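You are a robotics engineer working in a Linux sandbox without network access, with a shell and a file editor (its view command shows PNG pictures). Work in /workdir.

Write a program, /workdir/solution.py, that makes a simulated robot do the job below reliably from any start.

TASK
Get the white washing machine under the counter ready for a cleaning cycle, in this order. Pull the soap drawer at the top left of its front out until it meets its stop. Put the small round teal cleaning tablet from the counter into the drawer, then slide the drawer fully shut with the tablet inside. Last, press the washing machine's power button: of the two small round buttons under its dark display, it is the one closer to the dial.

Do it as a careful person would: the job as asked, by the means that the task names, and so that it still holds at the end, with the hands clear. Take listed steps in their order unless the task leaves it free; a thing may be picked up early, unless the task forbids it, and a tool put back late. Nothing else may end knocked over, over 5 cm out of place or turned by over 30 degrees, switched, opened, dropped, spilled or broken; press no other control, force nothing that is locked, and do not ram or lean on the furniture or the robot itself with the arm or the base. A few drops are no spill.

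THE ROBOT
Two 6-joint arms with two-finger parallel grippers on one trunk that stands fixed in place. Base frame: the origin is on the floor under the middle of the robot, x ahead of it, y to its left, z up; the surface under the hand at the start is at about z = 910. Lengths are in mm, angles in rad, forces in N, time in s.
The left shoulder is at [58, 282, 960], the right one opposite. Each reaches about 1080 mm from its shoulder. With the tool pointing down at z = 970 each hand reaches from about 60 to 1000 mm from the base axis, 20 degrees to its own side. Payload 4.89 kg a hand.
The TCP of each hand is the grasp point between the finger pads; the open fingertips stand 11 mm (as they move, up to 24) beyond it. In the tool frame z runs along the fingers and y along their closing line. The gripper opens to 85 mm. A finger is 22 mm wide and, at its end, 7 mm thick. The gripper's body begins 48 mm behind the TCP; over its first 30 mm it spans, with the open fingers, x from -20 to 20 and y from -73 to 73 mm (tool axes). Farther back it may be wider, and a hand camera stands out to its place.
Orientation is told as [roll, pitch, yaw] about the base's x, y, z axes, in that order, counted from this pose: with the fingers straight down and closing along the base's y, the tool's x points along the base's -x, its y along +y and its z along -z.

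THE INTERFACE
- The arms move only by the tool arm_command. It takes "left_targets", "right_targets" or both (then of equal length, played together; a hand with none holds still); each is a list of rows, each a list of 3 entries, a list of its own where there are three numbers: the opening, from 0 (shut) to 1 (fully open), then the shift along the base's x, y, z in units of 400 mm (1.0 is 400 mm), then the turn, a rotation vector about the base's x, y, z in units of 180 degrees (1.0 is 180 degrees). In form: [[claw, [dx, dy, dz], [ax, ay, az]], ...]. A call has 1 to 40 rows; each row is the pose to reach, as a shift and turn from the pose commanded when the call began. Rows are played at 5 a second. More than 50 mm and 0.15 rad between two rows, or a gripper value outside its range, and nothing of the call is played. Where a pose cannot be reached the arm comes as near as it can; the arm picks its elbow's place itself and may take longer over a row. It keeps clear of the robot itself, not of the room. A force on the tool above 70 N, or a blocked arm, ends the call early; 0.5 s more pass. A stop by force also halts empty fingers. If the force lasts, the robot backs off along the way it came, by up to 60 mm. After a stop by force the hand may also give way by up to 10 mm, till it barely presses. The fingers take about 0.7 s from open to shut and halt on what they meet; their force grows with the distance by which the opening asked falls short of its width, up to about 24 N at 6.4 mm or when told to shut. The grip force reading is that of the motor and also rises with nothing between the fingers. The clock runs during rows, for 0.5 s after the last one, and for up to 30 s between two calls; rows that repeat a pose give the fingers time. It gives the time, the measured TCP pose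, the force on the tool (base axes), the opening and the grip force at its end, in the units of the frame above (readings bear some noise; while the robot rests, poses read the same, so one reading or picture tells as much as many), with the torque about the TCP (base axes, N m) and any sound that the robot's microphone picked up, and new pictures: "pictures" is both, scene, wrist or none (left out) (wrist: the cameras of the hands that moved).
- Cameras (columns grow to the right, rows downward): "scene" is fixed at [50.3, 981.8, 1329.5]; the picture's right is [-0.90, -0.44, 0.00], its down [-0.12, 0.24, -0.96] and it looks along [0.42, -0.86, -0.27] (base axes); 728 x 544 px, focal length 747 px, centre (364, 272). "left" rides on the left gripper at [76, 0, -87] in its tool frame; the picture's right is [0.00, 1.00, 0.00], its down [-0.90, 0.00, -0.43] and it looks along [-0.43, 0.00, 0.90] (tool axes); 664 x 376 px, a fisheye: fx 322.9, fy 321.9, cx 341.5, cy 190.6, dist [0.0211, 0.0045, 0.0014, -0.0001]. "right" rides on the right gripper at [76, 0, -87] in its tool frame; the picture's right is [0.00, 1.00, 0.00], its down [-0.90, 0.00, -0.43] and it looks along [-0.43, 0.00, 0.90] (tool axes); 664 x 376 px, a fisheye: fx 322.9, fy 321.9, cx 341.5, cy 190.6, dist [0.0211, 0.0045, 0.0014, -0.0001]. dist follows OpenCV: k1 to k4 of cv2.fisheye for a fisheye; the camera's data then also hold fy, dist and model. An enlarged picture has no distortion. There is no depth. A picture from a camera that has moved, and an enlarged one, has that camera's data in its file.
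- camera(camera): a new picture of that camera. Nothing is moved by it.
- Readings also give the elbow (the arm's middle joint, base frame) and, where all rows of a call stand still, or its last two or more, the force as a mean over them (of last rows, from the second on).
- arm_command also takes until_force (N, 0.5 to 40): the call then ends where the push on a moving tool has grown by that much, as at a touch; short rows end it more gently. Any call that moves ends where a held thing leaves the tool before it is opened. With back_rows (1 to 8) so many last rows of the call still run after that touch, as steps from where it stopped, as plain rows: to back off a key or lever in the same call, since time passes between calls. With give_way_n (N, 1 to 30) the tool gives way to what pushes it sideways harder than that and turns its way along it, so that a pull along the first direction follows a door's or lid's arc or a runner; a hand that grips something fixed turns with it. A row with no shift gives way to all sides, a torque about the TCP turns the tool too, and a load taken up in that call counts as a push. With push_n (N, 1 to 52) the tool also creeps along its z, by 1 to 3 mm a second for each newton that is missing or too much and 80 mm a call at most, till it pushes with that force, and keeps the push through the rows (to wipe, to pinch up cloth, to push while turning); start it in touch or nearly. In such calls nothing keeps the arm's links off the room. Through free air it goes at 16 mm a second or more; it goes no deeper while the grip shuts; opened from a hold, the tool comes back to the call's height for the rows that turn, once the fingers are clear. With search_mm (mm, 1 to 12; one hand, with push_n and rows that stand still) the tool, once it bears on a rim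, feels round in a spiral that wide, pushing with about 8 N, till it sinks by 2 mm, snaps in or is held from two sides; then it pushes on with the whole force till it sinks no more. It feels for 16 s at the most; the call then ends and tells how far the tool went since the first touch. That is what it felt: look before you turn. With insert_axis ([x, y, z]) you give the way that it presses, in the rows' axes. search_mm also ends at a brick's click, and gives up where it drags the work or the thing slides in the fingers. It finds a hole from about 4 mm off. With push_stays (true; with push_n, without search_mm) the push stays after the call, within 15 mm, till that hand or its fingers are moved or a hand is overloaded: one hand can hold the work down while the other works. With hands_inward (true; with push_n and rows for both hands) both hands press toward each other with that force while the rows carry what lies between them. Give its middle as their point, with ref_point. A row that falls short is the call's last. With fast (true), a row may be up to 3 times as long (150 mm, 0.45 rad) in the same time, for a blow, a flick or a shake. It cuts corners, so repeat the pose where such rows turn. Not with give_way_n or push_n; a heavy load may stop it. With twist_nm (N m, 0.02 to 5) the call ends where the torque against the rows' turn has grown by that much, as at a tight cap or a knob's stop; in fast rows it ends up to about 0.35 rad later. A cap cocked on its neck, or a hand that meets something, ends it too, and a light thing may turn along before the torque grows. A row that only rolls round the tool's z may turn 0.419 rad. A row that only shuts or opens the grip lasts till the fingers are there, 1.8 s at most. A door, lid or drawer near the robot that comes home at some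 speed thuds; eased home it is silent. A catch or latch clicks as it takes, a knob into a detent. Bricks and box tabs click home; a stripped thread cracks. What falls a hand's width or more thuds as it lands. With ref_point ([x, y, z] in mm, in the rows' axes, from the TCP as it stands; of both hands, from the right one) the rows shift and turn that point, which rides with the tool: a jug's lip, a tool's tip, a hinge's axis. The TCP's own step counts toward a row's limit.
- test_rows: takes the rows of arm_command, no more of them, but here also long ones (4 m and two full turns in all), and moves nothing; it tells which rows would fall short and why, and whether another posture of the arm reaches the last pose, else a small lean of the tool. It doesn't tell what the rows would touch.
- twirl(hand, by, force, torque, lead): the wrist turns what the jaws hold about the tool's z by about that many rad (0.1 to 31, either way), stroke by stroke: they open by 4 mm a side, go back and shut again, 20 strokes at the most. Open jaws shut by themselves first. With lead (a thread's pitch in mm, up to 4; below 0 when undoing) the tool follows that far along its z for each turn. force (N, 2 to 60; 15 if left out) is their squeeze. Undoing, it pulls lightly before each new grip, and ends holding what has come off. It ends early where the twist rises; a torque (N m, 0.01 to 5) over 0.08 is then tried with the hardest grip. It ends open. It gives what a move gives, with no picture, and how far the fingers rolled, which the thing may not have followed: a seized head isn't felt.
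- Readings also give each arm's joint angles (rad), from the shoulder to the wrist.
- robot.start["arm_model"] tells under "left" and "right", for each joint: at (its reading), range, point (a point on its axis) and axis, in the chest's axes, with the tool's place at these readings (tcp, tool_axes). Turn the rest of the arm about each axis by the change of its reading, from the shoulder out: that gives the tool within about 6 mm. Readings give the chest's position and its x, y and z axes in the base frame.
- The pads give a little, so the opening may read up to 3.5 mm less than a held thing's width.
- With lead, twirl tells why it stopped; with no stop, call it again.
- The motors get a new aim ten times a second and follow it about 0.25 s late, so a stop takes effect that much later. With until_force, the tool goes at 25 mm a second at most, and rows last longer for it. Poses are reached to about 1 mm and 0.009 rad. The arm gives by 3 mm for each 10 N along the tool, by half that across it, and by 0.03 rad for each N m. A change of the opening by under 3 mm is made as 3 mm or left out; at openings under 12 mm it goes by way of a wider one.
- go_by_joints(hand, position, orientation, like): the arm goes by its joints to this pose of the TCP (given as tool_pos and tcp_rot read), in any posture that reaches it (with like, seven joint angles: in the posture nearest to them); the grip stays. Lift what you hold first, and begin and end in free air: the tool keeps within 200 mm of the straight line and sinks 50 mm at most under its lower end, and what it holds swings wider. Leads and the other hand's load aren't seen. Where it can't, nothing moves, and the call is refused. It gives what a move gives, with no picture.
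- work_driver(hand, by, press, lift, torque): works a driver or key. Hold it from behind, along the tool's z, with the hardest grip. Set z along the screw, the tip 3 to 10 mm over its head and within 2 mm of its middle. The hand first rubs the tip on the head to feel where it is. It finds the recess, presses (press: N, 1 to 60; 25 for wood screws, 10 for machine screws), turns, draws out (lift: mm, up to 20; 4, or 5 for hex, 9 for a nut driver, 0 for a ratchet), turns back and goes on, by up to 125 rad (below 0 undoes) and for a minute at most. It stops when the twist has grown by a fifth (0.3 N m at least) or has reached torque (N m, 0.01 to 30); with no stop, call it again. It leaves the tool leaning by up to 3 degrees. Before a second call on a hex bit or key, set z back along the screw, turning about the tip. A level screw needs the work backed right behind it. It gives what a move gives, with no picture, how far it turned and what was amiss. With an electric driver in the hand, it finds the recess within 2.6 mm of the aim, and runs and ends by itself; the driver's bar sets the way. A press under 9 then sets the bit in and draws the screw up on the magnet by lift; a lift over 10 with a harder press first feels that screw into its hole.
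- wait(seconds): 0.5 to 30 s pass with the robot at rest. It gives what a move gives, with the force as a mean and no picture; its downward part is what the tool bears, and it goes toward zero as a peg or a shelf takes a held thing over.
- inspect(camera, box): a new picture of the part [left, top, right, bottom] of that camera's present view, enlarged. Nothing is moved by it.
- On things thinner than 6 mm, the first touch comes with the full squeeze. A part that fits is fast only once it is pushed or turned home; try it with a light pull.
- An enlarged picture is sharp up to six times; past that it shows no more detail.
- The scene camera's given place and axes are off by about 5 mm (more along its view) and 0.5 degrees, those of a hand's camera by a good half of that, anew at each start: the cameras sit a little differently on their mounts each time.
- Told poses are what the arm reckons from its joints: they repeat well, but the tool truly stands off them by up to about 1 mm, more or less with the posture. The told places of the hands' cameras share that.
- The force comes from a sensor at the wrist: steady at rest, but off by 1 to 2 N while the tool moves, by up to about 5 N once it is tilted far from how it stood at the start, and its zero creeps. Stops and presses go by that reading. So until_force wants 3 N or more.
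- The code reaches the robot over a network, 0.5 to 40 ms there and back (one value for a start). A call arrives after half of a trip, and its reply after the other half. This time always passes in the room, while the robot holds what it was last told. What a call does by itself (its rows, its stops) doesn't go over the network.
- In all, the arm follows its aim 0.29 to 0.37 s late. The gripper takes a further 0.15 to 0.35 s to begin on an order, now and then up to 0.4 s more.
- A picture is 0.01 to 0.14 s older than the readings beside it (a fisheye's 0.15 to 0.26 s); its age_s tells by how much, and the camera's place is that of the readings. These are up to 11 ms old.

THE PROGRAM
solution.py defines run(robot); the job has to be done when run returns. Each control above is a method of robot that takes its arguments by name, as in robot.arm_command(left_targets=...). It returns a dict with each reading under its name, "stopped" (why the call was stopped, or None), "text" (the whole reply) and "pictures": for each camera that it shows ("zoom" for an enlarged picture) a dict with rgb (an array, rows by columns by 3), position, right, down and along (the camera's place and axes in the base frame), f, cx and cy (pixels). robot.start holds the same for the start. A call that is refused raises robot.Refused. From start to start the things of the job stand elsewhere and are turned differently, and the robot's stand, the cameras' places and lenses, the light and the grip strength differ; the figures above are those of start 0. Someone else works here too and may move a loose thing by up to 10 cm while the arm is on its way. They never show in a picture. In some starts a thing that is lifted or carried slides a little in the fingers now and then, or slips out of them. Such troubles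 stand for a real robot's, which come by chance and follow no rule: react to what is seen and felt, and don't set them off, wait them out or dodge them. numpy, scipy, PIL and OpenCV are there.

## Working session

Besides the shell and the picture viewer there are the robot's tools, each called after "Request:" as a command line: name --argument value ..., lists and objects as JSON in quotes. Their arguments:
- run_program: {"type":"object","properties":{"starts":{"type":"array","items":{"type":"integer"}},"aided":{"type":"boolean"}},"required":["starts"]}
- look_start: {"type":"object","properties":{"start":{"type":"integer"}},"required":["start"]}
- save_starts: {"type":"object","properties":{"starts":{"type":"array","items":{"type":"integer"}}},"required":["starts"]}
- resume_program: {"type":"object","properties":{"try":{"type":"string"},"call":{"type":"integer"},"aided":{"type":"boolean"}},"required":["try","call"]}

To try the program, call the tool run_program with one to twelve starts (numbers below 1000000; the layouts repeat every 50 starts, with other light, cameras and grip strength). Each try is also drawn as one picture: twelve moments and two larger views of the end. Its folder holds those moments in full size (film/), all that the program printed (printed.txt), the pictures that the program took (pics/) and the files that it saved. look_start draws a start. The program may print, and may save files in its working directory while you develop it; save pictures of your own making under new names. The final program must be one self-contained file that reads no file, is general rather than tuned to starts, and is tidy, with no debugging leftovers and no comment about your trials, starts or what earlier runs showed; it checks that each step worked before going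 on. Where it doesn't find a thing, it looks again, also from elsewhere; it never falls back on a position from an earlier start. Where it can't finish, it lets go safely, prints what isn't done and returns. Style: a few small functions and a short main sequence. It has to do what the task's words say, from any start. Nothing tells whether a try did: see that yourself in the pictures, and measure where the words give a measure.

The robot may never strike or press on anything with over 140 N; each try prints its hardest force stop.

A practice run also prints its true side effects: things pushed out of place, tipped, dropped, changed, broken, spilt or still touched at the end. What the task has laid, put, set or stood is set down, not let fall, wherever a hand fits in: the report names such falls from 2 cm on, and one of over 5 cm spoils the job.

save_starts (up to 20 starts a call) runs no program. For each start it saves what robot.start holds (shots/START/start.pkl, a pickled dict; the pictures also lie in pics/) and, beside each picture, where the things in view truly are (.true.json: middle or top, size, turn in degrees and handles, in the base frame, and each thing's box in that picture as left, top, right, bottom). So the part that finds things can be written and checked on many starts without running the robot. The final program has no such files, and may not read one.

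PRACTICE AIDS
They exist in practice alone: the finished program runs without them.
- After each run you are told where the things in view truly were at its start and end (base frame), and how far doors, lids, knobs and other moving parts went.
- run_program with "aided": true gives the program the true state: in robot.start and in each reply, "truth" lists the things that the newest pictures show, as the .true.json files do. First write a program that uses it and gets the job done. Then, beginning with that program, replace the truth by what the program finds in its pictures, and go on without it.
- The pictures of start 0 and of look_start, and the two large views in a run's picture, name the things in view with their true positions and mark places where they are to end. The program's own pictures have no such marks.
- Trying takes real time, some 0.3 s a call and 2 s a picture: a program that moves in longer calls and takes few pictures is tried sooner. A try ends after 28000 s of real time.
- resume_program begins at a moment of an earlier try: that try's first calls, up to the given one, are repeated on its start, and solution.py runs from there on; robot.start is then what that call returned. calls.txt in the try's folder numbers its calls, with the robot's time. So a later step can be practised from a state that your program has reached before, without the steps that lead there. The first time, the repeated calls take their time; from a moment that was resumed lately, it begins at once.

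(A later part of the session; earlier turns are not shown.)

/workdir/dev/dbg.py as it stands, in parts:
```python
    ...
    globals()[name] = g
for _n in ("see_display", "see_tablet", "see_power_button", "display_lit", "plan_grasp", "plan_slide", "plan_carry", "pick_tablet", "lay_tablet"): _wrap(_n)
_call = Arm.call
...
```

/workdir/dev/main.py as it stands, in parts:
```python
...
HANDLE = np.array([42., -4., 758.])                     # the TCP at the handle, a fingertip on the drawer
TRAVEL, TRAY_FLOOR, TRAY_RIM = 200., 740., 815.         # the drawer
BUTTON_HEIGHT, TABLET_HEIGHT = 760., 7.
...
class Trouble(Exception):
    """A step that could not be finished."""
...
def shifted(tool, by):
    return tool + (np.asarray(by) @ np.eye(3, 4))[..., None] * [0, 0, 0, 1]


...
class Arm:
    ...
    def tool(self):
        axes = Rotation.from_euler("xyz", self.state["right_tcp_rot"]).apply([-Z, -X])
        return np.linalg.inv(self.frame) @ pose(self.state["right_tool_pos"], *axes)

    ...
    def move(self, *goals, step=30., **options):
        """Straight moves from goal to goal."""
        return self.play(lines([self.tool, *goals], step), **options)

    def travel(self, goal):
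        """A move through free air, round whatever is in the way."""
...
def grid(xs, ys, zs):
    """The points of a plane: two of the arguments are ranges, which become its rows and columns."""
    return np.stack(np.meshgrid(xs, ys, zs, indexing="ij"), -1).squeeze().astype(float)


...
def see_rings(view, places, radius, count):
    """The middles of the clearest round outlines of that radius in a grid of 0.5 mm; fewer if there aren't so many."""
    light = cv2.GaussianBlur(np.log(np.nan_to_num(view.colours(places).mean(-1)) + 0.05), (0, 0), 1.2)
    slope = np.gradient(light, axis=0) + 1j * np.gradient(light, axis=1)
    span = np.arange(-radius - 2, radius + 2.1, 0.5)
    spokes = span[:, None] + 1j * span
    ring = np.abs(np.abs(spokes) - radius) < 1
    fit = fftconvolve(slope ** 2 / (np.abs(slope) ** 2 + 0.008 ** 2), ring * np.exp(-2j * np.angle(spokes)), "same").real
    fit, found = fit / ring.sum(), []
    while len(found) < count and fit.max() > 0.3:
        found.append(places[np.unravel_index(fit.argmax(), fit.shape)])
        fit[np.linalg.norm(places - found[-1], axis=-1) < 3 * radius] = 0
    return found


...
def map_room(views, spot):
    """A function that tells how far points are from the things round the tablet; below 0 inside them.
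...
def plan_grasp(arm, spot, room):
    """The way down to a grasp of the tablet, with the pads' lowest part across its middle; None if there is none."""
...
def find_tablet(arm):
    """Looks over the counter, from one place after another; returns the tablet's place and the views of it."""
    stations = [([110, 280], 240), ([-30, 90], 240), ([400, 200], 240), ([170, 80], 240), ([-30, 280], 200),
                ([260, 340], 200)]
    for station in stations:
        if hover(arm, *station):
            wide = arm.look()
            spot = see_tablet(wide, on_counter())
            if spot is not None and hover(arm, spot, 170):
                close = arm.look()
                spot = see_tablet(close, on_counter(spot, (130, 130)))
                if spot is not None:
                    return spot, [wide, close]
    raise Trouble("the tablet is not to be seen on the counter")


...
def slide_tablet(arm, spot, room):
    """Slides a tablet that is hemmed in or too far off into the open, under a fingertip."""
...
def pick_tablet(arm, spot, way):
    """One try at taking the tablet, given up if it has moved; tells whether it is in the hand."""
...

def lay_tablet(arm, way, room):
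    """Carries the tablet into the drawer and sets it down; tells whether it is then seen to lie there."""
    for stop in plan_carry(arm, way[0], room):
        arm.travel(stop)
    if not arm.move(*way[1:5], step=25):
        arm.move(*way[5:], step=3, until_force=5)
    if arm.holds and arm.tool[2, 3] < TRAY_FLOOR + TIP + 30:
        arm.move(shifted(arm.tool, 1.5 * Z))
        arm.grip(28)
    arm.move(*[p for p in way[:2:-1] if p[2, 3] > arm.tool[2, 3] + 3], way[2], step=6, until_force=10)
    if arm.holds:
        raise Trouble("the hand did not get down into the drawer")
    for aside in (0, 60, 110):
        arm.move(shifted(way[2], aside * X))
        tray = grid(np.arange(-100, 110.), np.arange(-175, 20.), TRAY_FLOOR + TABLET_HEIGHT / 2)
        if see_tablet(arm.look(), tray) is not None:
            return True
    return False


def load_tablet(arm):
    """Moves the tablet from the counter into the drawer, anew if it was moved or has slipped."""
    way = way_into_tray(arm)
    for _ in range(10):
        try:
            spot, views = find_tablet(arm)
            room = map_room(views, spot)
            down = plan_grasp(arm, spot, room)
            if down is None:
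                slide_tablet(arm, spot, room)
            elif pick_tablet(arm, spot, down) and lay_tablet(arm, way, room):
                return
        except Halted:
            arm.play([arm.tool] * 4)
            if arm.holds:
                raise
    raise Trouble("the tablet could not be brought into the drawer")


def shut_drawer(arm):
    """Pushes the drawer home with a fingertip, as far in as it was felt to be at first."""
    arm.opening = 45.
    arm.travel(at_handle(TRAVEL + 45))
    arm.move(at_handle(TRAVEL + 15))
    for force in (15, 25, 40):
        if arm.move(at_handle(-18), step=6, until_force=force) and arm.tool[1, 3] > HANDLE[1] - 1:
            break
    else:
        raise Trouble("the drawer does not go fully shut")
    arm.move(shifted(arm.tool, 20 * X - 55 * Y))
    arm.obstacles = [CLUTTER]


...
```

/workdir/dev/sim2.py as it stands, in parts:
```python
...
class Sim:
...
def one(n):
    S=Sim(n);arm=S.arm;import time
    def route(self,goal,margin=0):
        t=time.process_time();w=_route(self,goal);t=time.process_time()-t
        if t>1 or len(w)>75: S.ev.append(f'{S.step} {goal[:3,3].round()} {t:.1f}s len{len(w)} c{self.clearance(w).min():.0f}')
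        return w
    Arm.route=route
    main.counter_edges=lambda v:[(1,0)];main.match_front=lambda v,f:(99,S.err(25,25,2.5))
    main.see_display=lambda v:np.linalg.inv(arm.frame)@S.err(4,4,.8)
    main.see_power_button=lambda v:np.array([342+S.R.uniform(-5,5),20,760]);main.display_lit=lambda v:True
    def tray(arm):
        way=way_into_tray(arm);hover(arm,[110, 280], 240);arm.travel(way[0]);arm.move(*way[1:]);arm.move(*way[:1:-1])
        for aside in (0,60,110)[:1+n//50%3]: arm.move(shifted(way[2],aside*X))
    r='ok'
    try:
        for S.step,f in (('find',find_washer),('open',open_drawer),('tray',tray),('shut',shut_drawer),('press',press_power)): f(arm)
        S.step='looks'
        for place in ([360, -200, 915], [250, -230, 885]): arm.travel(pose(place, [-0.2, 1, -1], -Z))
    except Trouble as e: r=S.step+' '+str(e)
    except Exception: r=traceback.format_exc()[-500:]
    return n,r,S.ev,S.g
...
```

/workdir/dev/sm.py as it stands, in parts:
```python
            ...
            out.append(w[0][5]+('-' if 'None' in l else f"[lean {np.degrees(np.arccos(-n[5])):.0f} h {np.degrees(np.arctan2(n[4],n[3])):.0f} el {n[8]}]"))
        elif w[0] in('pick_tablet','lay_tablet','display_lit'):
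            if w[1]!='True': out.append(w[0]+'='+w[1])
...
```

```bash
cd /workdir/dev && grep -h "shut_drawer" ../runs/0{15,16,17,20,22,23}*/log.txt | grep TOUCH | sed 's/.*\[\( *[-0-9.e+]* *\)\([-0-9.e+]*\).*\] F.*TOUCH/\2/' | tr '\n' ';'; echo; python3 - <<'E'
s=open('main.py').read()
def rep(a,b):
    global s
    assert s.count(a)==1,(a,s.count(a));s=s.replace(a,b)
rep('''    fit = fftconvolve(slope ** 2 / (np.abs(slope) ** 2 + 0.008 ** 2), ring * np.exp(-2j * np.angle(spokes)), "same").real
    fit, found = fit / ring.sum(), []
''','''    edges = slope ** 2 / (np.abs(slope) ** 2 + 0.008 ** 2)
    fit, found = fftconvolve(edges, ring * np.exp(-2j * np.angle(spokes)), "same").real / ring.sum(), []
''')
rep('''    """Looks over the counter, from one place after another; returns the tablet's place and the views of it."""''',
    '''    """Looks over the counter, from one place after another; returns the tablet's place or None, and views of it."""''')
rep('''    raise Trouble("the tablet is not to be seen on the counter")
''','''    return None, []
''')
rep('''def lay_tablet(arm, way, room):
    """Carries the tablet into the drawer and sets it down; tells whether it is then seen to lie there."""
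''','''def lay_tablet(arm, way, room):
    """Carries the tablet into the drawer, sets it down and comes up again."""
''')
rep('''        raise Trouble("the hand did not get down into the drawer")
    for aside in (0, 60, 110):
        arm.move(shifted(way[2], aside * X))
        tray = grid(np.arange(-100, 110.), np.arange(-175, 20.), TRAY_FLOOR + TABLET_HEIGHT / 2)
        if see_tablet''','''        raise Trouble("the hand did not get down into the drawer")


def lies_in_drawer(arm, way):
    """Looks into one compartment after another; tells whether the tablet is there."""
    tray = grid(np.arange(-100, 110.), np.arange(-175, 20.), TRAY_FLOOR + TABLET_HEIGHT / 2)
    for aside in (0, 60, 110):
        arm.travel(shifted(way[2], aside * X))
        if see_tablet''')
rep('''            spot, views = find_tablet(arm)
            room = map_room(views, spot)
            down = plan_grasp(arm, spot, room)
            if down is None:
                slide_tablet(arm, spot, room)
            elif pick_tablet(arm, spot, down) and lay_tablet(arm, way, room):
                return
''','''            spot, views = find_tablet(arm)
            if spot is None:
                if lies_in_drawer(arm, way):
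                    return
                raise Trouble("the tablet is not to be seen")
            room = map_room(views, spot)
            down = plan_grasp(arm, spot, room)
            if down is None:
                slide_tablet(arm, spot, room)
            elif pick_tablet(arm, spot, down):
                lay_tablet(arm, way, room)
                if lies_in_drawer(arm, way):
                    return
''')
rep("arm.tool[1, 3] > HANDLE[1] - 1:","arm.tool[1, 3] > HANDLE[1] - 1.5:")
open('main.py','w').write(s)
s=open('dbg.py').read().replace('"lay_tablet"','"lies_in_drawer"');open('dbg.py','w').write(s)
s=open('sm.py').read().replace("'lay_tablet','display_lit'","'lies_in_drawer','display_lit'");open('sm.py','w').write(s)
E
export OMP_NUM_THREADS=1 OPENBLAS_NUM_THREADS=1; awk 'length>120{print FNR": "length}' main.py; python3 sim.py 0 16; python3 - <<'E'
import sim,main,numpy as np
for n in (0,1,3,13):
    S=sim.Sim(n);S.done=True;S.tab=np.array([20.,-90,743]);main.load_tablet(S.arm);print(n,S.s,'found in drawer',S.ev,S.rows)
E
sed -i 's/main.counter_edges=lambda v:\[(1,0)\];main.match_front=lambda v,f:(99,S.err(25,25,2.5))/k=[n%3];main.see_washer=lambda v:S.err(25,25,2.5) if len(v)>=3+k[0] else None/' sim2.py; python3 sim2.py 0 50 | tail -8; cat main.py dbg.py > ../solution.py
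```

```text
-3.6 heard: click;-3. heard: click;-3.6 heard: click;-3.4 heard: click;-4.5 heard: click;-4. heard: click;-1.6 heard: click hardest press of base, trunk or arm so far: 48 N;-2.9 heard: click;-3.2 heard: click;-3.2 heard: click;-3.4 heard: click;-3.4 heard: click;-2.9 heard: click;-3.4 heard: click;-3.6 heard: click;-3.3 heard: click;-3.9 heard: click;-3.4 heard: click;-3.3 heard: click;-3.2 heard: click;-4.5 heard: click;
11 the fingers have no room at the tablet 0 [-40.0, 315.0] [-40.0, 315.0] [10.0, 228.0] [150.0, 274.0] {'slide': 1} 56.6 80 8
16 ok 15 slid 1 cpu 5.6875 8
38 ok ['tray [ 224.  214. 1139.] 1.0s len67 c24']
find [ 24. 156. 104.  44.] [25, 41, 39, 46]
open [ 10.  70. 111.  18.] [34, 39, 24, 7]
tray [  3.  96. 122.  23.] [30, 39, 24, 31]
shut [ 10.  57. 114.  19.] [34, 39, 37, 7]
press [ 30.  28. 112.  22.] [16, 40, 24, 39]
looks [150. 174. 153.  44.] [11, 40, 39, 33]Traceback (most recent call last):
  File "<stdin>", line 3, in <module>
  File "/workdir/dev/main.py", line 788, in load_tablet
    raise Trouble("the tablet could not be brought into the drawer")
main.Trouble: the tablet could not be brought into the drawer
```

```bash
cd /workdir; ls; ls dev; cat dev/main.py | sed -n 1,420p
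```

```text
dev
pics
runs
shots
solution.py
start0
aid.py
arm.py
c1.py
c2.py
core.py
dbg.py
fake.py
lib.py
m1.png
m2.png
main.py
main_v1.py
main_v2.py
main_v3.py
meas.py
mont.py
peek.py
q1.py
q10.py
q11.py
q12.py
q2.py
q3.py
q4.py
q5.py
q6.py
q7.py
q8.py
q9.py
s1.py
sim.py
sim2.py
sm.py
steps.py
t1.py
t2.py
t3.py
t4.py
t5.py
t6.py
t7.py
t8.py
table.py
table2.py
v.png
v1.py
v2.py
v3.py
v4.py
v5.py
v6.py
v7.py
v8.py
v9.py
vis.py
w1.py
w2.py
w3.py
w4.py
w5.py
w6.py
w7.py
w8.py
w9.py
x1.py
x2.py
"""Readies the washing machine: pulls the soap drawer, lays the tablet in, shuts it and presses power."""
import itertools

import cv2
import numpy as np
from scipy.ndimage import distance_transform_edt, map_coordinates
from scipy.optimize import least_squares
from scipy.signal import fftconvolve
from scipy.sparse.csgraph import dijkstra
from scipy.spatial.transform import Rotation

# Lengths are in mm. The work is laid out in the washer's frame, which is found in the pictures: x to the
# right along its front, y into it, z up, the origin on the floor under the front of the drawer's handle.
X, Y, Z = np.eye(3)
TOP, UNDERSIDE, EDGE, WALL = 910., 870., -32., -160.    # the counter, and the wall it ends at
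FRONT = 24.                                             # the face of the control panel
DISPLAY, DISPLAY_HALF = np.array([390., FRONT, 796.5]), np.array([74.5, 15.5])
HANDLE = np.array([42., -4., 758.])                     # the TCP at the handle, a fingertip on the drawer
TRAVEL, TRAY_FLOOR, TRAY_RIM = 200., 740., 815.         # the drawer
BUTTON_HEIGHT, TABLET_HEIGHT = 760., 7.
FURNITURE = np.array([                                  # boxes that the arm keeps off
    [[-400, -900, 0], [WALL, 600, 2500]],               # side wall
    [[WALL, 570, 0], [2500, 700, 2500]],                # back wall
    [[WALL, EDGE, UNDERSIDE], [2500, 570, TOP]],        # counter
    [[WALL, 20, 0], [2500, 570, UNDERSIDE]],            # the machines
    [[-30, -25, 240], [1100, 30, 668]],                 # their doors
    [[610, 225, TOP], [1060, 570, 1265]],               # towel warmer
    [[200, 435, TOP], [460, 535, 1102]],                # radio
    [[-100, 390, TOP], [0, 500, 1135]],                 # softener
    [[WALL, 340, 1440], [2500, 570, 1700]],             # shelf
    [[WALL, -805, 1388], [163, -100, 1440]],            # airer
    [[WALL, -805, 1440], [70, -100, 1560]],
    [[120, -365, 1218], [175, -160, 1400]],             # the laundry on it
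    [[0, -640, 1305], [172, -460, 1400]],
    [[0, -775, 1320], [50, -630, 1400]],
    [[-112, -625, 1212], [-65, -295, 1400]]])
CLUTTER = np.array([[WALL, 0, TOP], [280, 570, TOP + 65]])      # where loose things may stand
OPEN_DRAWER = np.array([[-105, -TRAVEL, 720], [112, 30, 828]])
DOUBT = np.array([[WALL, EDGE - 80, 0], [2500, 570, TOP + 40]])  # where the counter may be, seen from afar

PLATFORM = np.array([[[-300, -560, 740], [170, 560, 800]]])     # the robot's own, in its base frame
JOINT_LOW = np.array([-2.9, -1.5, 0.16, 0.3, 0.35, -2.98])
JOINT_HIGH = np.array([2.9, 1.9, 2.7, 4.65, 2.88, 2.98])
TIP, PAD = 24.3, np.array([11., 7.])                    # the shut fingertips: beyond the TCP; half their size
SPREAD = 38.                                            # the opening with which the tablet is taken


class Trouble(Exception):
    """A step that could not be finished."""


class Halted(Trouble):
    """A move through free air that ended early."""


# Poses and distances

def unit(v):
    return np.asarray(v, float) / np.linalg.norm(v)


def pose(position, along=Z, side=X):
    """A 4x4 pose whose z is `along` and whose x is as near to `side` as it can be."""
    z = unit(along)
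    y = unit(np.cross(z, side))
    return np.vstack([np.column_stack([np.cross(y, z), y, z, position]), [0, 0, 0, 1]])


def upright(position, turn):
    return pose(position, Z, [np.cos(turn), np.sin(turn), 0])


def shifted(tool, by):
    return tool + (np.asarray(by) @ np.eye(3, 4))[..., None] * [0, 0, 0, 1]


def backed(tool, by):
    return shifted(tool, -by * tool[:3, 2])


def carried(frame, points):
    return np.asarray(points, float) @ frame[:3, :3].T + frame[:3, 3]


def leaning(tip, lean, heading, roll=0):
    """A pose with the fingertips at `tip`, pointing down and by `lean` toward `heading` (degrees).

    With no roll, the fingers close level and the camera is on the upper side.
    """
    lean, heading, roll = np.radians([lean, heading, roll])
    toward = np.cos(heading) * X + np.sin(heading) * Y
    along = np.sin(lean) * toward - np.cos(lean) * Z
    return pose(tip - TIP * along, along, toward) @ upright([0, 0, 0], roll)


def edge_at(tool, place, toward):
    """Shifts a pose so that the part of the shut fingertips that is foremost along `toward` comes to `place`."""
    corner = np.sign((toward @ tool[:3, :2]).round(3)) * PAD
    return shifted(tool, place - carried(tool, [*corner, TIP]))


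def at_handle(out):
    """The pose at the handle of a drawer that is so far out: one finger over the other, the wrist off the door."""
    return pose(HANDLE - out * Y, [-0.4506, 0.8844, -0.1219], -X)


def line(start, end, step=40., turn=0.12):
    """The poses of a straight move, without its first."""
    way = end[:3, 3] - start[:3, 3]
    spin = Rotation.from_matrix(end[:3, :3] @ start[:3, :3].T).as_rotvec()
    count = int(max(np.linalg.norm(way) / step, np.linalg.norm(spin) / turn)) + 1
    parts = np.arange(1, count + 1)[:, None] / count
    poses = np.tile(start, (count, 1, 1))
    poses[:, :3, :3] = Rotation.from_rotvec(parts * spin).as_matrix() @ start[:3, :3]
    poses[:, :3, 3] += parts * way
    return poses


def lines(corners, step):
    """The poses of straight moves from corner to corner, without the first."""
    return np.vstack([line(a, b, step) for a, b in zip(corners, corners[1:])])


def box_gap(centres, radii, boxes):
    """The least gap between any of the balls and any of the boxes, for each posture."""
    points = centres[..., None, :]
    outside = np.maximum(np.maximum(boxes[:, 0] - points, points - boxes[:, 1]), 0)
    return (np.linalg.norm(outside, axis=-1).min(-1) - radii).min(-1)


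def ball_gap(centres, radii, others, other_radii):
    apart = np.linalg.norm(centres[:, :, None] - others[:, None], axis=-1)
    return (apart - radii[:, None] - other_radii).min((1, 2))


# The robot

def skeleton(shoulder, sign, joints):
    """For rows of joint angles: the tool poses, and balls that cover the arm, the hand's last (base frame)."""
    heading, lift, elbow, bend, lean, roll = np.atleast_2d(joints).T[..., None]
    ahead = np.cos(heading) * X + sign * np.sin(heading) * Y
    inward = sign * np.cross(Z, ahead)

    def raised(angle):
        return np.sin(angle) * ahead + np.cos(angle) * Z

    knee = shoulder + 425 * raised(lift)
    cuff = knee + 392 * raised(lift + elbow) + 134 * inward
    link = raised(lift + elbow - bend + np.pi / 2)
    z = np.sin(lean) * raised(lift + elbow - bend + np.pi) + np.cos(lean) * inward
    x = -np.cos(roll) * link - sign * np.sin(roll) * np.cross(z, link)
    y, wrist = np.cross(z, x), cuff + 100 * link
    tcp = wrist + 242.2 * z
    rods = [(shoulder + 138 * inward, knee + 138 * inward, 56, 6), (knee + 160 * inward, knee, 60, 3),
            (knee, cuff - 134 * inward, 60, 8), (cuff - 140 * inward, cuff, 42, 3),
            (cuff - 15 * link, wrist, 42, 3), (wrist - 15 * z, tcp - 110 * z, 40, 4),
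            (tcp - 65 * z - 48 * y, tcp - 65 * z + 48 * y, 25, 3), (tcp - 25 * z, tcp, 20, 2),
            (tcp + 84 * x - 103 * z, tcp + 50 * x - 110 * z, 27, 2)]
    centres = np.concatenate([np.linspace(a, b, n, axis=1) for a, b, _, n in rods], 1)
    tools = np.tile(np.eye(4), (len(tcp), 1, 1))
    tools[:, :3] = np.stack([x, y, z, tcp], -1)
    return tools, centres, np.concatenate([[r] * n for _, _, r, n in rods])


class Arm:
    """The right arm, which does all the work, with poses in the washer's frame."""

    def __init__(self, robot):
        self.robot, self.state = robot, dict(robot.start)
        self.frame, self.obstacles, self.opening = np.eye(4), [CLUTTER], 85.
        self.shoulder = np.add(self.state["chest position"], [60, -420, 0])

    def call(self, control, **arguments):
        try:
            reply = getattr(self.robot, control)(**arguments)
        except self.robot.Refused as refusal:
            raise Trouble(f"the robot refused: {refusal}") from refusal
        self.state.update(reply)
        return reply

    @property
    def joints(self):
        return np.delete(self.state["right_joint angles"], 2)

    @property
    def tool(self):
        axes = Rotation.from_euler("xyz", self.state["right_tcp_rot"]).apply([-Z, -X])
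        return np.linalg.inv(self.frame) @ pose(self.state["right_tool_pos"], *axes)

    @property
    def other(self):
        """The balls that cover the left arm."""
        return skeleton(self.shoulder + 840 * Y, -1, np.delete(self.state["left_joint angles"], 2))[1:]

    @property
    def holds(self):
        """Whether the fingers are shut on something as wide as the tablet or the handle."""
        return self.opening == 0 and 12 < self.state["right_opening"] < 35

    def solve(self, tools):
        """The joint angles for tool poses; NaN where a pose is out of reach."""
        tools = self.frame @ np.reshape(tools, (-1, 4, 4))
        x, z = tools[:, :3, 0], tools[:, :3, 2]
        wrist = tools[:, :3, 3] - 242.2 * z - self.shoulder
        with np.errstate(invalid="ignore"):
            heading = np.arctan2(wrist[:, 1], wrist[:, 0]) - np.arcsin(134 / np.hypot(*wrist.T[:2]))
            ahead = np.outer(np.cos(heading), X) + np.outer(np.sin(heading), Y)
            left = np.cross(Z, ahead)
            link = np.cross(z, left)
            lean = np.arctan2(np.linalg.norm(link, axis=1), (z * left).sum(1))
            link /= np.sin(lean)[:, None]
            out, up = ((wrist - 100 * link) * ahead).sum(1), (wrist - 100 * link)[:, 2]
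            elbow = np.arccos((out ** 2 + up ** 2 - 425 ** 2 - 392 ** 2) / (2 * 425 * 392))
            lift = np.arctan2(out, up) - np.arctan2(392 * np.sin(elbow), 425 + 392 * np.cos(elbow))
            bend = (lift + elbow + np.pi / 2 - np.arctan2((link * ahead).sum(1), link[:, 2])) % (2 * np.pi)
            roll = np.arctan2((np.cross(x, link) * z).sum(1), -(link * x).sum(1))
        joints = np.column_stack([heading, lift, elbow, bend, lean, roll])
        joints[~((joints > JOINT_LOW) & (joints < JOINT_HIGH)).all(1)] = np.nan
        return joints

    def clearance(self, joints, close=False, room=None):
        """How far each posture keeps from the robot, the furniture and the obstacles.

        For close work the hand is left out, and in place of the obstacles there is at most a map of the room.
        """
        _, centres, radii = skeleton(self.shoulder, 1, joints)
        parts, boxes = (slice(-7), FURNITURE) if close else (slice(None), np.array([*FURNITURE, *self.obstacles]))
        balls = carried(np.linalg.inv(self.frame), centres[:, parts])
        gaps = [box_gap(balls, radii[parts], boxes), (room(balls) - radii[parts]).min(1) if room else np.inf,
                box_gap(centres[:, 3:], radii[3:], PLATFORM), ball_gap(centres, radii, *self.other) - 80,
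                3 * (ball_gap(centres[:, -7:], radii[-7:], centres[:, :18], radii[:18]) - 14)]
        return np.nan_to_num(np.min(np.broadcast_arrays(*gaps), 0), nan=-1e3)

    def route(self, goal):
        """Joint angles along a way to `goal`: the straight one, bent by and by until it keeps clear of everything."""
        ends = np.array([self.joints, self.solve(goal)[0]])
        spare = self.clearance(ends) - 3
        if spare[1] < -3:
            raise Trouble("the arm has no room to get there")

        def rated(vias):
            corners = [ends[0], *vias.clip(JOINT_LOW, JOINT_HIGH), ends[1]]
            way = np.vstack([np.linspace(a, b, int(np.abs(b - a) @ [16, 16, 12, 8, 8, 6]) + 2)[1:]
                             for a, b in zip(corners, corners[1:])])
            wanted = (spare + 60 * np.linalg.norm(way[:, None] - ends, axis=-1)).min(1).clip(None, 30)
            lack = np.maximum(wanted - self.clearance(way), 0)
            return lack.sum() + 2 * len(way), (lack / wanted.clip(5)).max(), vias, way

        random = np.random.default_rng(0)
        for spread in (0.12, 0.25, 0.5):
            cost, lack, vias, way = rated(np.linspace(*ends, 4)[1:3])
            for count in range(600):
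                if lack <= count / 1000:
                    return way
                trial = rated(vias + random.normal(0, spread, vias.shape) * (random.random(vias.shape) < 0.4))
                if trial[0] < cost:
                    cost, lack, vias, way = trial
        raise Trouble("the arm finds no clear way")

    def play(self, poses, **options):
        """Runs through the poses; returns why the robot stopped early, if it did."""
        axes = self.frame[:3, :3]
        for first in range(0, len(poses), 40):
            now = self.tool
            rows = [[self.opening / 85, (axes @ (p[:3, 3] - now[:3, 3]) / 400).tolist(),
                     (axes @ Rotation.from_matrix(p[:3, :3] @ now[:3, :3].T).as_rotvec() / np.pi).tolist()]
                    for p in poses[first:first + 40]]
            stopped = self.call("arm_command", right_targets=rows, **options)["stopped"]
            if stopped:
                return stopped
        return None

    def move(self, *goals, step=30., **options):
        """Straight moves from goal to goal."""
        return self.play(lines([self.tool, *goals], step), **options)

    def travel(self, goal):
        """A move through free air, round whatever is in the way."""
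        marks = np.linalg.inv(self.frame) @ skeleton(self.shoulder, 1, self.route(goal))[0]
        poses = [self.tool]
        for mark, after in zip(marks, [*marks[1:], goal]):
            if len(line(poses[-1], after, 44, 0.135)) > 1:
                poses.extend(line(poses[-1], mark, 44, 0.135))
        stopped = self.play([*poses[1:], *line(poses[-1], goal)])
        if stopped or np.linalg.norm(self.tool[:3, 3] - goal[:3, 3]) > 10:
            raise Halted(f"the arm did not get through: {stopped or 'it fell short'}")

    def grip(self, opening):
        self.opening = opening
        self.play([self.tool] * 3)

    def look(self, corners=None):
        """A view from the hand's camera; with corners, an enlarged one of what lies between them."""
        view = View(self.call("camera", camera="right")["pictures"]["right"], self.frame)
        if corners is None:
            return view
        pixels = np.transpose(view.pixels(np.array(corners))).clip(0, view.rgb.shape[1::-1])
        box = [int(value) for value in (*pixels.min(0), *pixels.max(0))]
        return View(self.call("inspect", camera="right", box=box)["pictures"]["zoom"], self.frame)


# Seeing

class View:
    """A picture with its camera, placed in the given frame."""

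    def __init__(self, picture, frame=np.eye(4)):
        self.lens, self.rgb = picture, np.asarray(picture["rgb"], np.float32) / 255
        self.eye = carried(np.linalg.inv(frame), picture["position"])
        self.axes = frame[:3, :3].T @ np.column_stack([picture[k] for k in ("right", "down", "along")])

    def pixels(self, points):
        x, y, z = np.moveaxis((points - self.eye) @ self.axes, -1, 0)
        off = np.hypot(x, y) + 1e-9
        angle = np.minimum(np.arctan2(off, z), 1.5)
        if self.lens.get("model") == "fisheye":
            scale = angle * np.polyval([*self.lens["dist"][::-1], 1], angle ** 2) / off
        else:
            scale = np.tan(angle) / off
        return (np.float32(self.lens["cx"] - 0.5 + self.lens["f"] * x * scale),
                np.float32(self.lens["cy"] - 0.5 + self.lens.get("fy", self.lens["f"]) * y * scale))

    def colours(self, points):
        """The colours at a grid of points; NaN where the picture doesn't show them."""
        return cv2.remap(self.rgb, *self.pixels(points), cv2.INTER_LINEAR, borderValue=[np.nan] * 3)

    def detail(self, points, normal):
        """How finely the picture shows a surface at these points, from 0 to 1."""
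        rays = points - self.eye
        far = np.linalg.norm(rays, axis=-1)
        return np.minimum(self.lens["f"] / far * np.sqrt(np.abs(rays @ normal) / far) / 0.6, 1)


def grid(xs, ys, zs):
    """The points of a plane: two of the arguments are ranges, which become its rows and columns."""
    return np.stack(np.meshgrid(xs, ys, zs, indexing="ij"), -1).squeeze().astype(float)


def hsv(colours):
    return np.moveaxis(cv2.cvtColor(np.float32(np.nan_to_num(colours)), cv2.COLOR_RGB2HSV), -1, 0)


def woodiness(colours):
    """From 1 for the colour of the counter's wood to 0 for others."""
    hue, saturation, value = hsv(colours)
    return np.clip((saturation - 0.28) / 0.16, 0, 1) * (np.abs(hue - 29) < 15) * (value > 0.17)


def plainness(colours):
    """From 1 for pale colours, as of the walls and the washer, to 0 for strong or dark ones."""
    _, saturation, value = hsv(colours)
    return np.clip((0.42 - saturation) / 0.12, 0, 1) * (value > 0.2)


def contrast(colours):
    """How much lighter each place is than the places round it; 0 where nothing is seen."""
    seen = np.float32(np.isfinite(colours[..., 0]))
    light = np.log(np.nan_to_num(colours).mean(-1) + 0.05) * seen
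    return (light - cv2.GaussianBlur(light, (0, 0), 6) / (cv2.GaussianBlur(seen, (0, 0), 6) + 1e-6)) * seen


def counter_edges(views):
    """The clearest straight borders of wood that face the robot: their strengths, and frames along them."""
    span, votes = np.arange(-1500, 1500, 6.), 0
    top = grid(span, span, TOP)
    for view in views:
        faces = np.array([view.colours(top), view.colours(top - (TOP - UNDERSIDE) * Z)])
        vote = np.minimum(*map(woodiness, faces)) - np.maximum(*map(plainness, faces))
        votes = votes + vote * np.isfinite(faces).all((0, -1)) * view.detail(top, Z)
    places, votes, edges = top[votes != 0], votes[votes != 0], []
    for turn in np.radians(np.arange(-225, 45, 1.)):
        frame = upright([0, 0, 0], turn)
        summed = np.cumsum(np.bincount((places @ frame[:3, 1] / 4).clip(0, 400).astype(int), votes, 401)[1:-1])
        rise = summed[12:] - 2 * summed[6:-6] + summed[:-12]
        edges.append((rise.max(), shifted(frame, (4 * (rise.argmax() + 8) - EDGE) * frame[:3, 1])))
    peaks = [edge for k, edge in enumerate(edges) if edge[0] == max(e[0] for e in edges[max(k - 6, 0):k + 7])]
    return sorted(peaks, key=lambda edge: -edge[0])[:4]


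def match_front(views, frame):
    """Slides a sketch of washer and dryer along the frame's x; returns how well it fits best, and the frame there."""
    xs, zs = np.arange(-1900, 1900, 8.), np.arange(-60, 860, 8.)
    x, _, z = np.moveaxis(grid(np.arange(-250, 1100, 8.), 0, zs), -1, 0)
    doors = np.minimum(np.hypot(x - 190, z - 430), np.hypot(x - 840, z - 430)) < 200
    display = (np.abs(x - DISPLAY[0]) < DISPLAY_HALF[0]) & (np.abs(z - DISPLAY[2]) < DISPLAY_HALF[1])
    sketch = np.select([z < 20, doors, display, x < WALL, x < -105, x < 490, x < 545, z > 720],
                       [0.45, 0.48, 0.1, 0.8, 0.6, 1.0, 0.35, 0.25], 0.65)
    front = carried(frame, grid(xs, FRONT, zs))
    seen = np.zeros(front.shape[:2], np.float32)
    for view in views:
        if (view.eye - frame[:3, 3]) @ frame[:3, 1] < -150:
            seen += contrast(view.colours(front)).clip(-0.3, 0.3) * view.detail(front, frame[:3, 1])
    fits = cv2.matchTemplate(seen, contrast(np.float32(sketch[..., None])), cv2.TM_CCORR)[:, 0]
    return fits.max(), shifted(frame, (xs[fits.argmax()] + 250) * frame[:3, 0])


def see_washer(views):
    """The washer's frame, roughly, from the counter's edge and the fronts under it; None if they aren't seen."""
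    matches = [(strength, *match_front(views, frame)) for strength, frame in counter_edges(views)]
    _, fit, frame = max(matches, key=lambda match: match[0] * match[1])
    return frame if fit > 25 else None


def see_display(view):
    """The washer's frame within the view's frame, from the outline of the dark display; None if it isn't seen."""
    places = grid(np.arange(200, 590, 0.5), FRONT, np.arange(730, 865, 0.5))
    light = np.nan_to_num(view.colours(places).mean(-1))
    dark = np.uint8(light < 0.5 * np.percentile(light, 70))
    for outline in cv2.findContours(dark, cv2.RETR_LIST, cv2.CHAIN_APPROX_NONE)[0]:
        height, length = np.sort(cv2.minAreaRect(outline)[1]) / 2
        if not (100 < length < 220 and 3.5 * height < length < 6.5 * height):
            continue
        points = places[outline[:, 0, 1], outline[:, 0, 0]]

        def misses(guess):
            back = np.linalg.inv(upright(guess[:3], guess[3]))
            eye, rays = carried(back, view.eye), (points - view.eye) @ back[:3, :3].T
            hits = eye + rays * (FRONT - eye[1]) / rays[:, 1:2]
            return (np.abs(hits - DISPLAY)[:, ::2] - DISPLAY_HALF).max(1) - guess[4]
```

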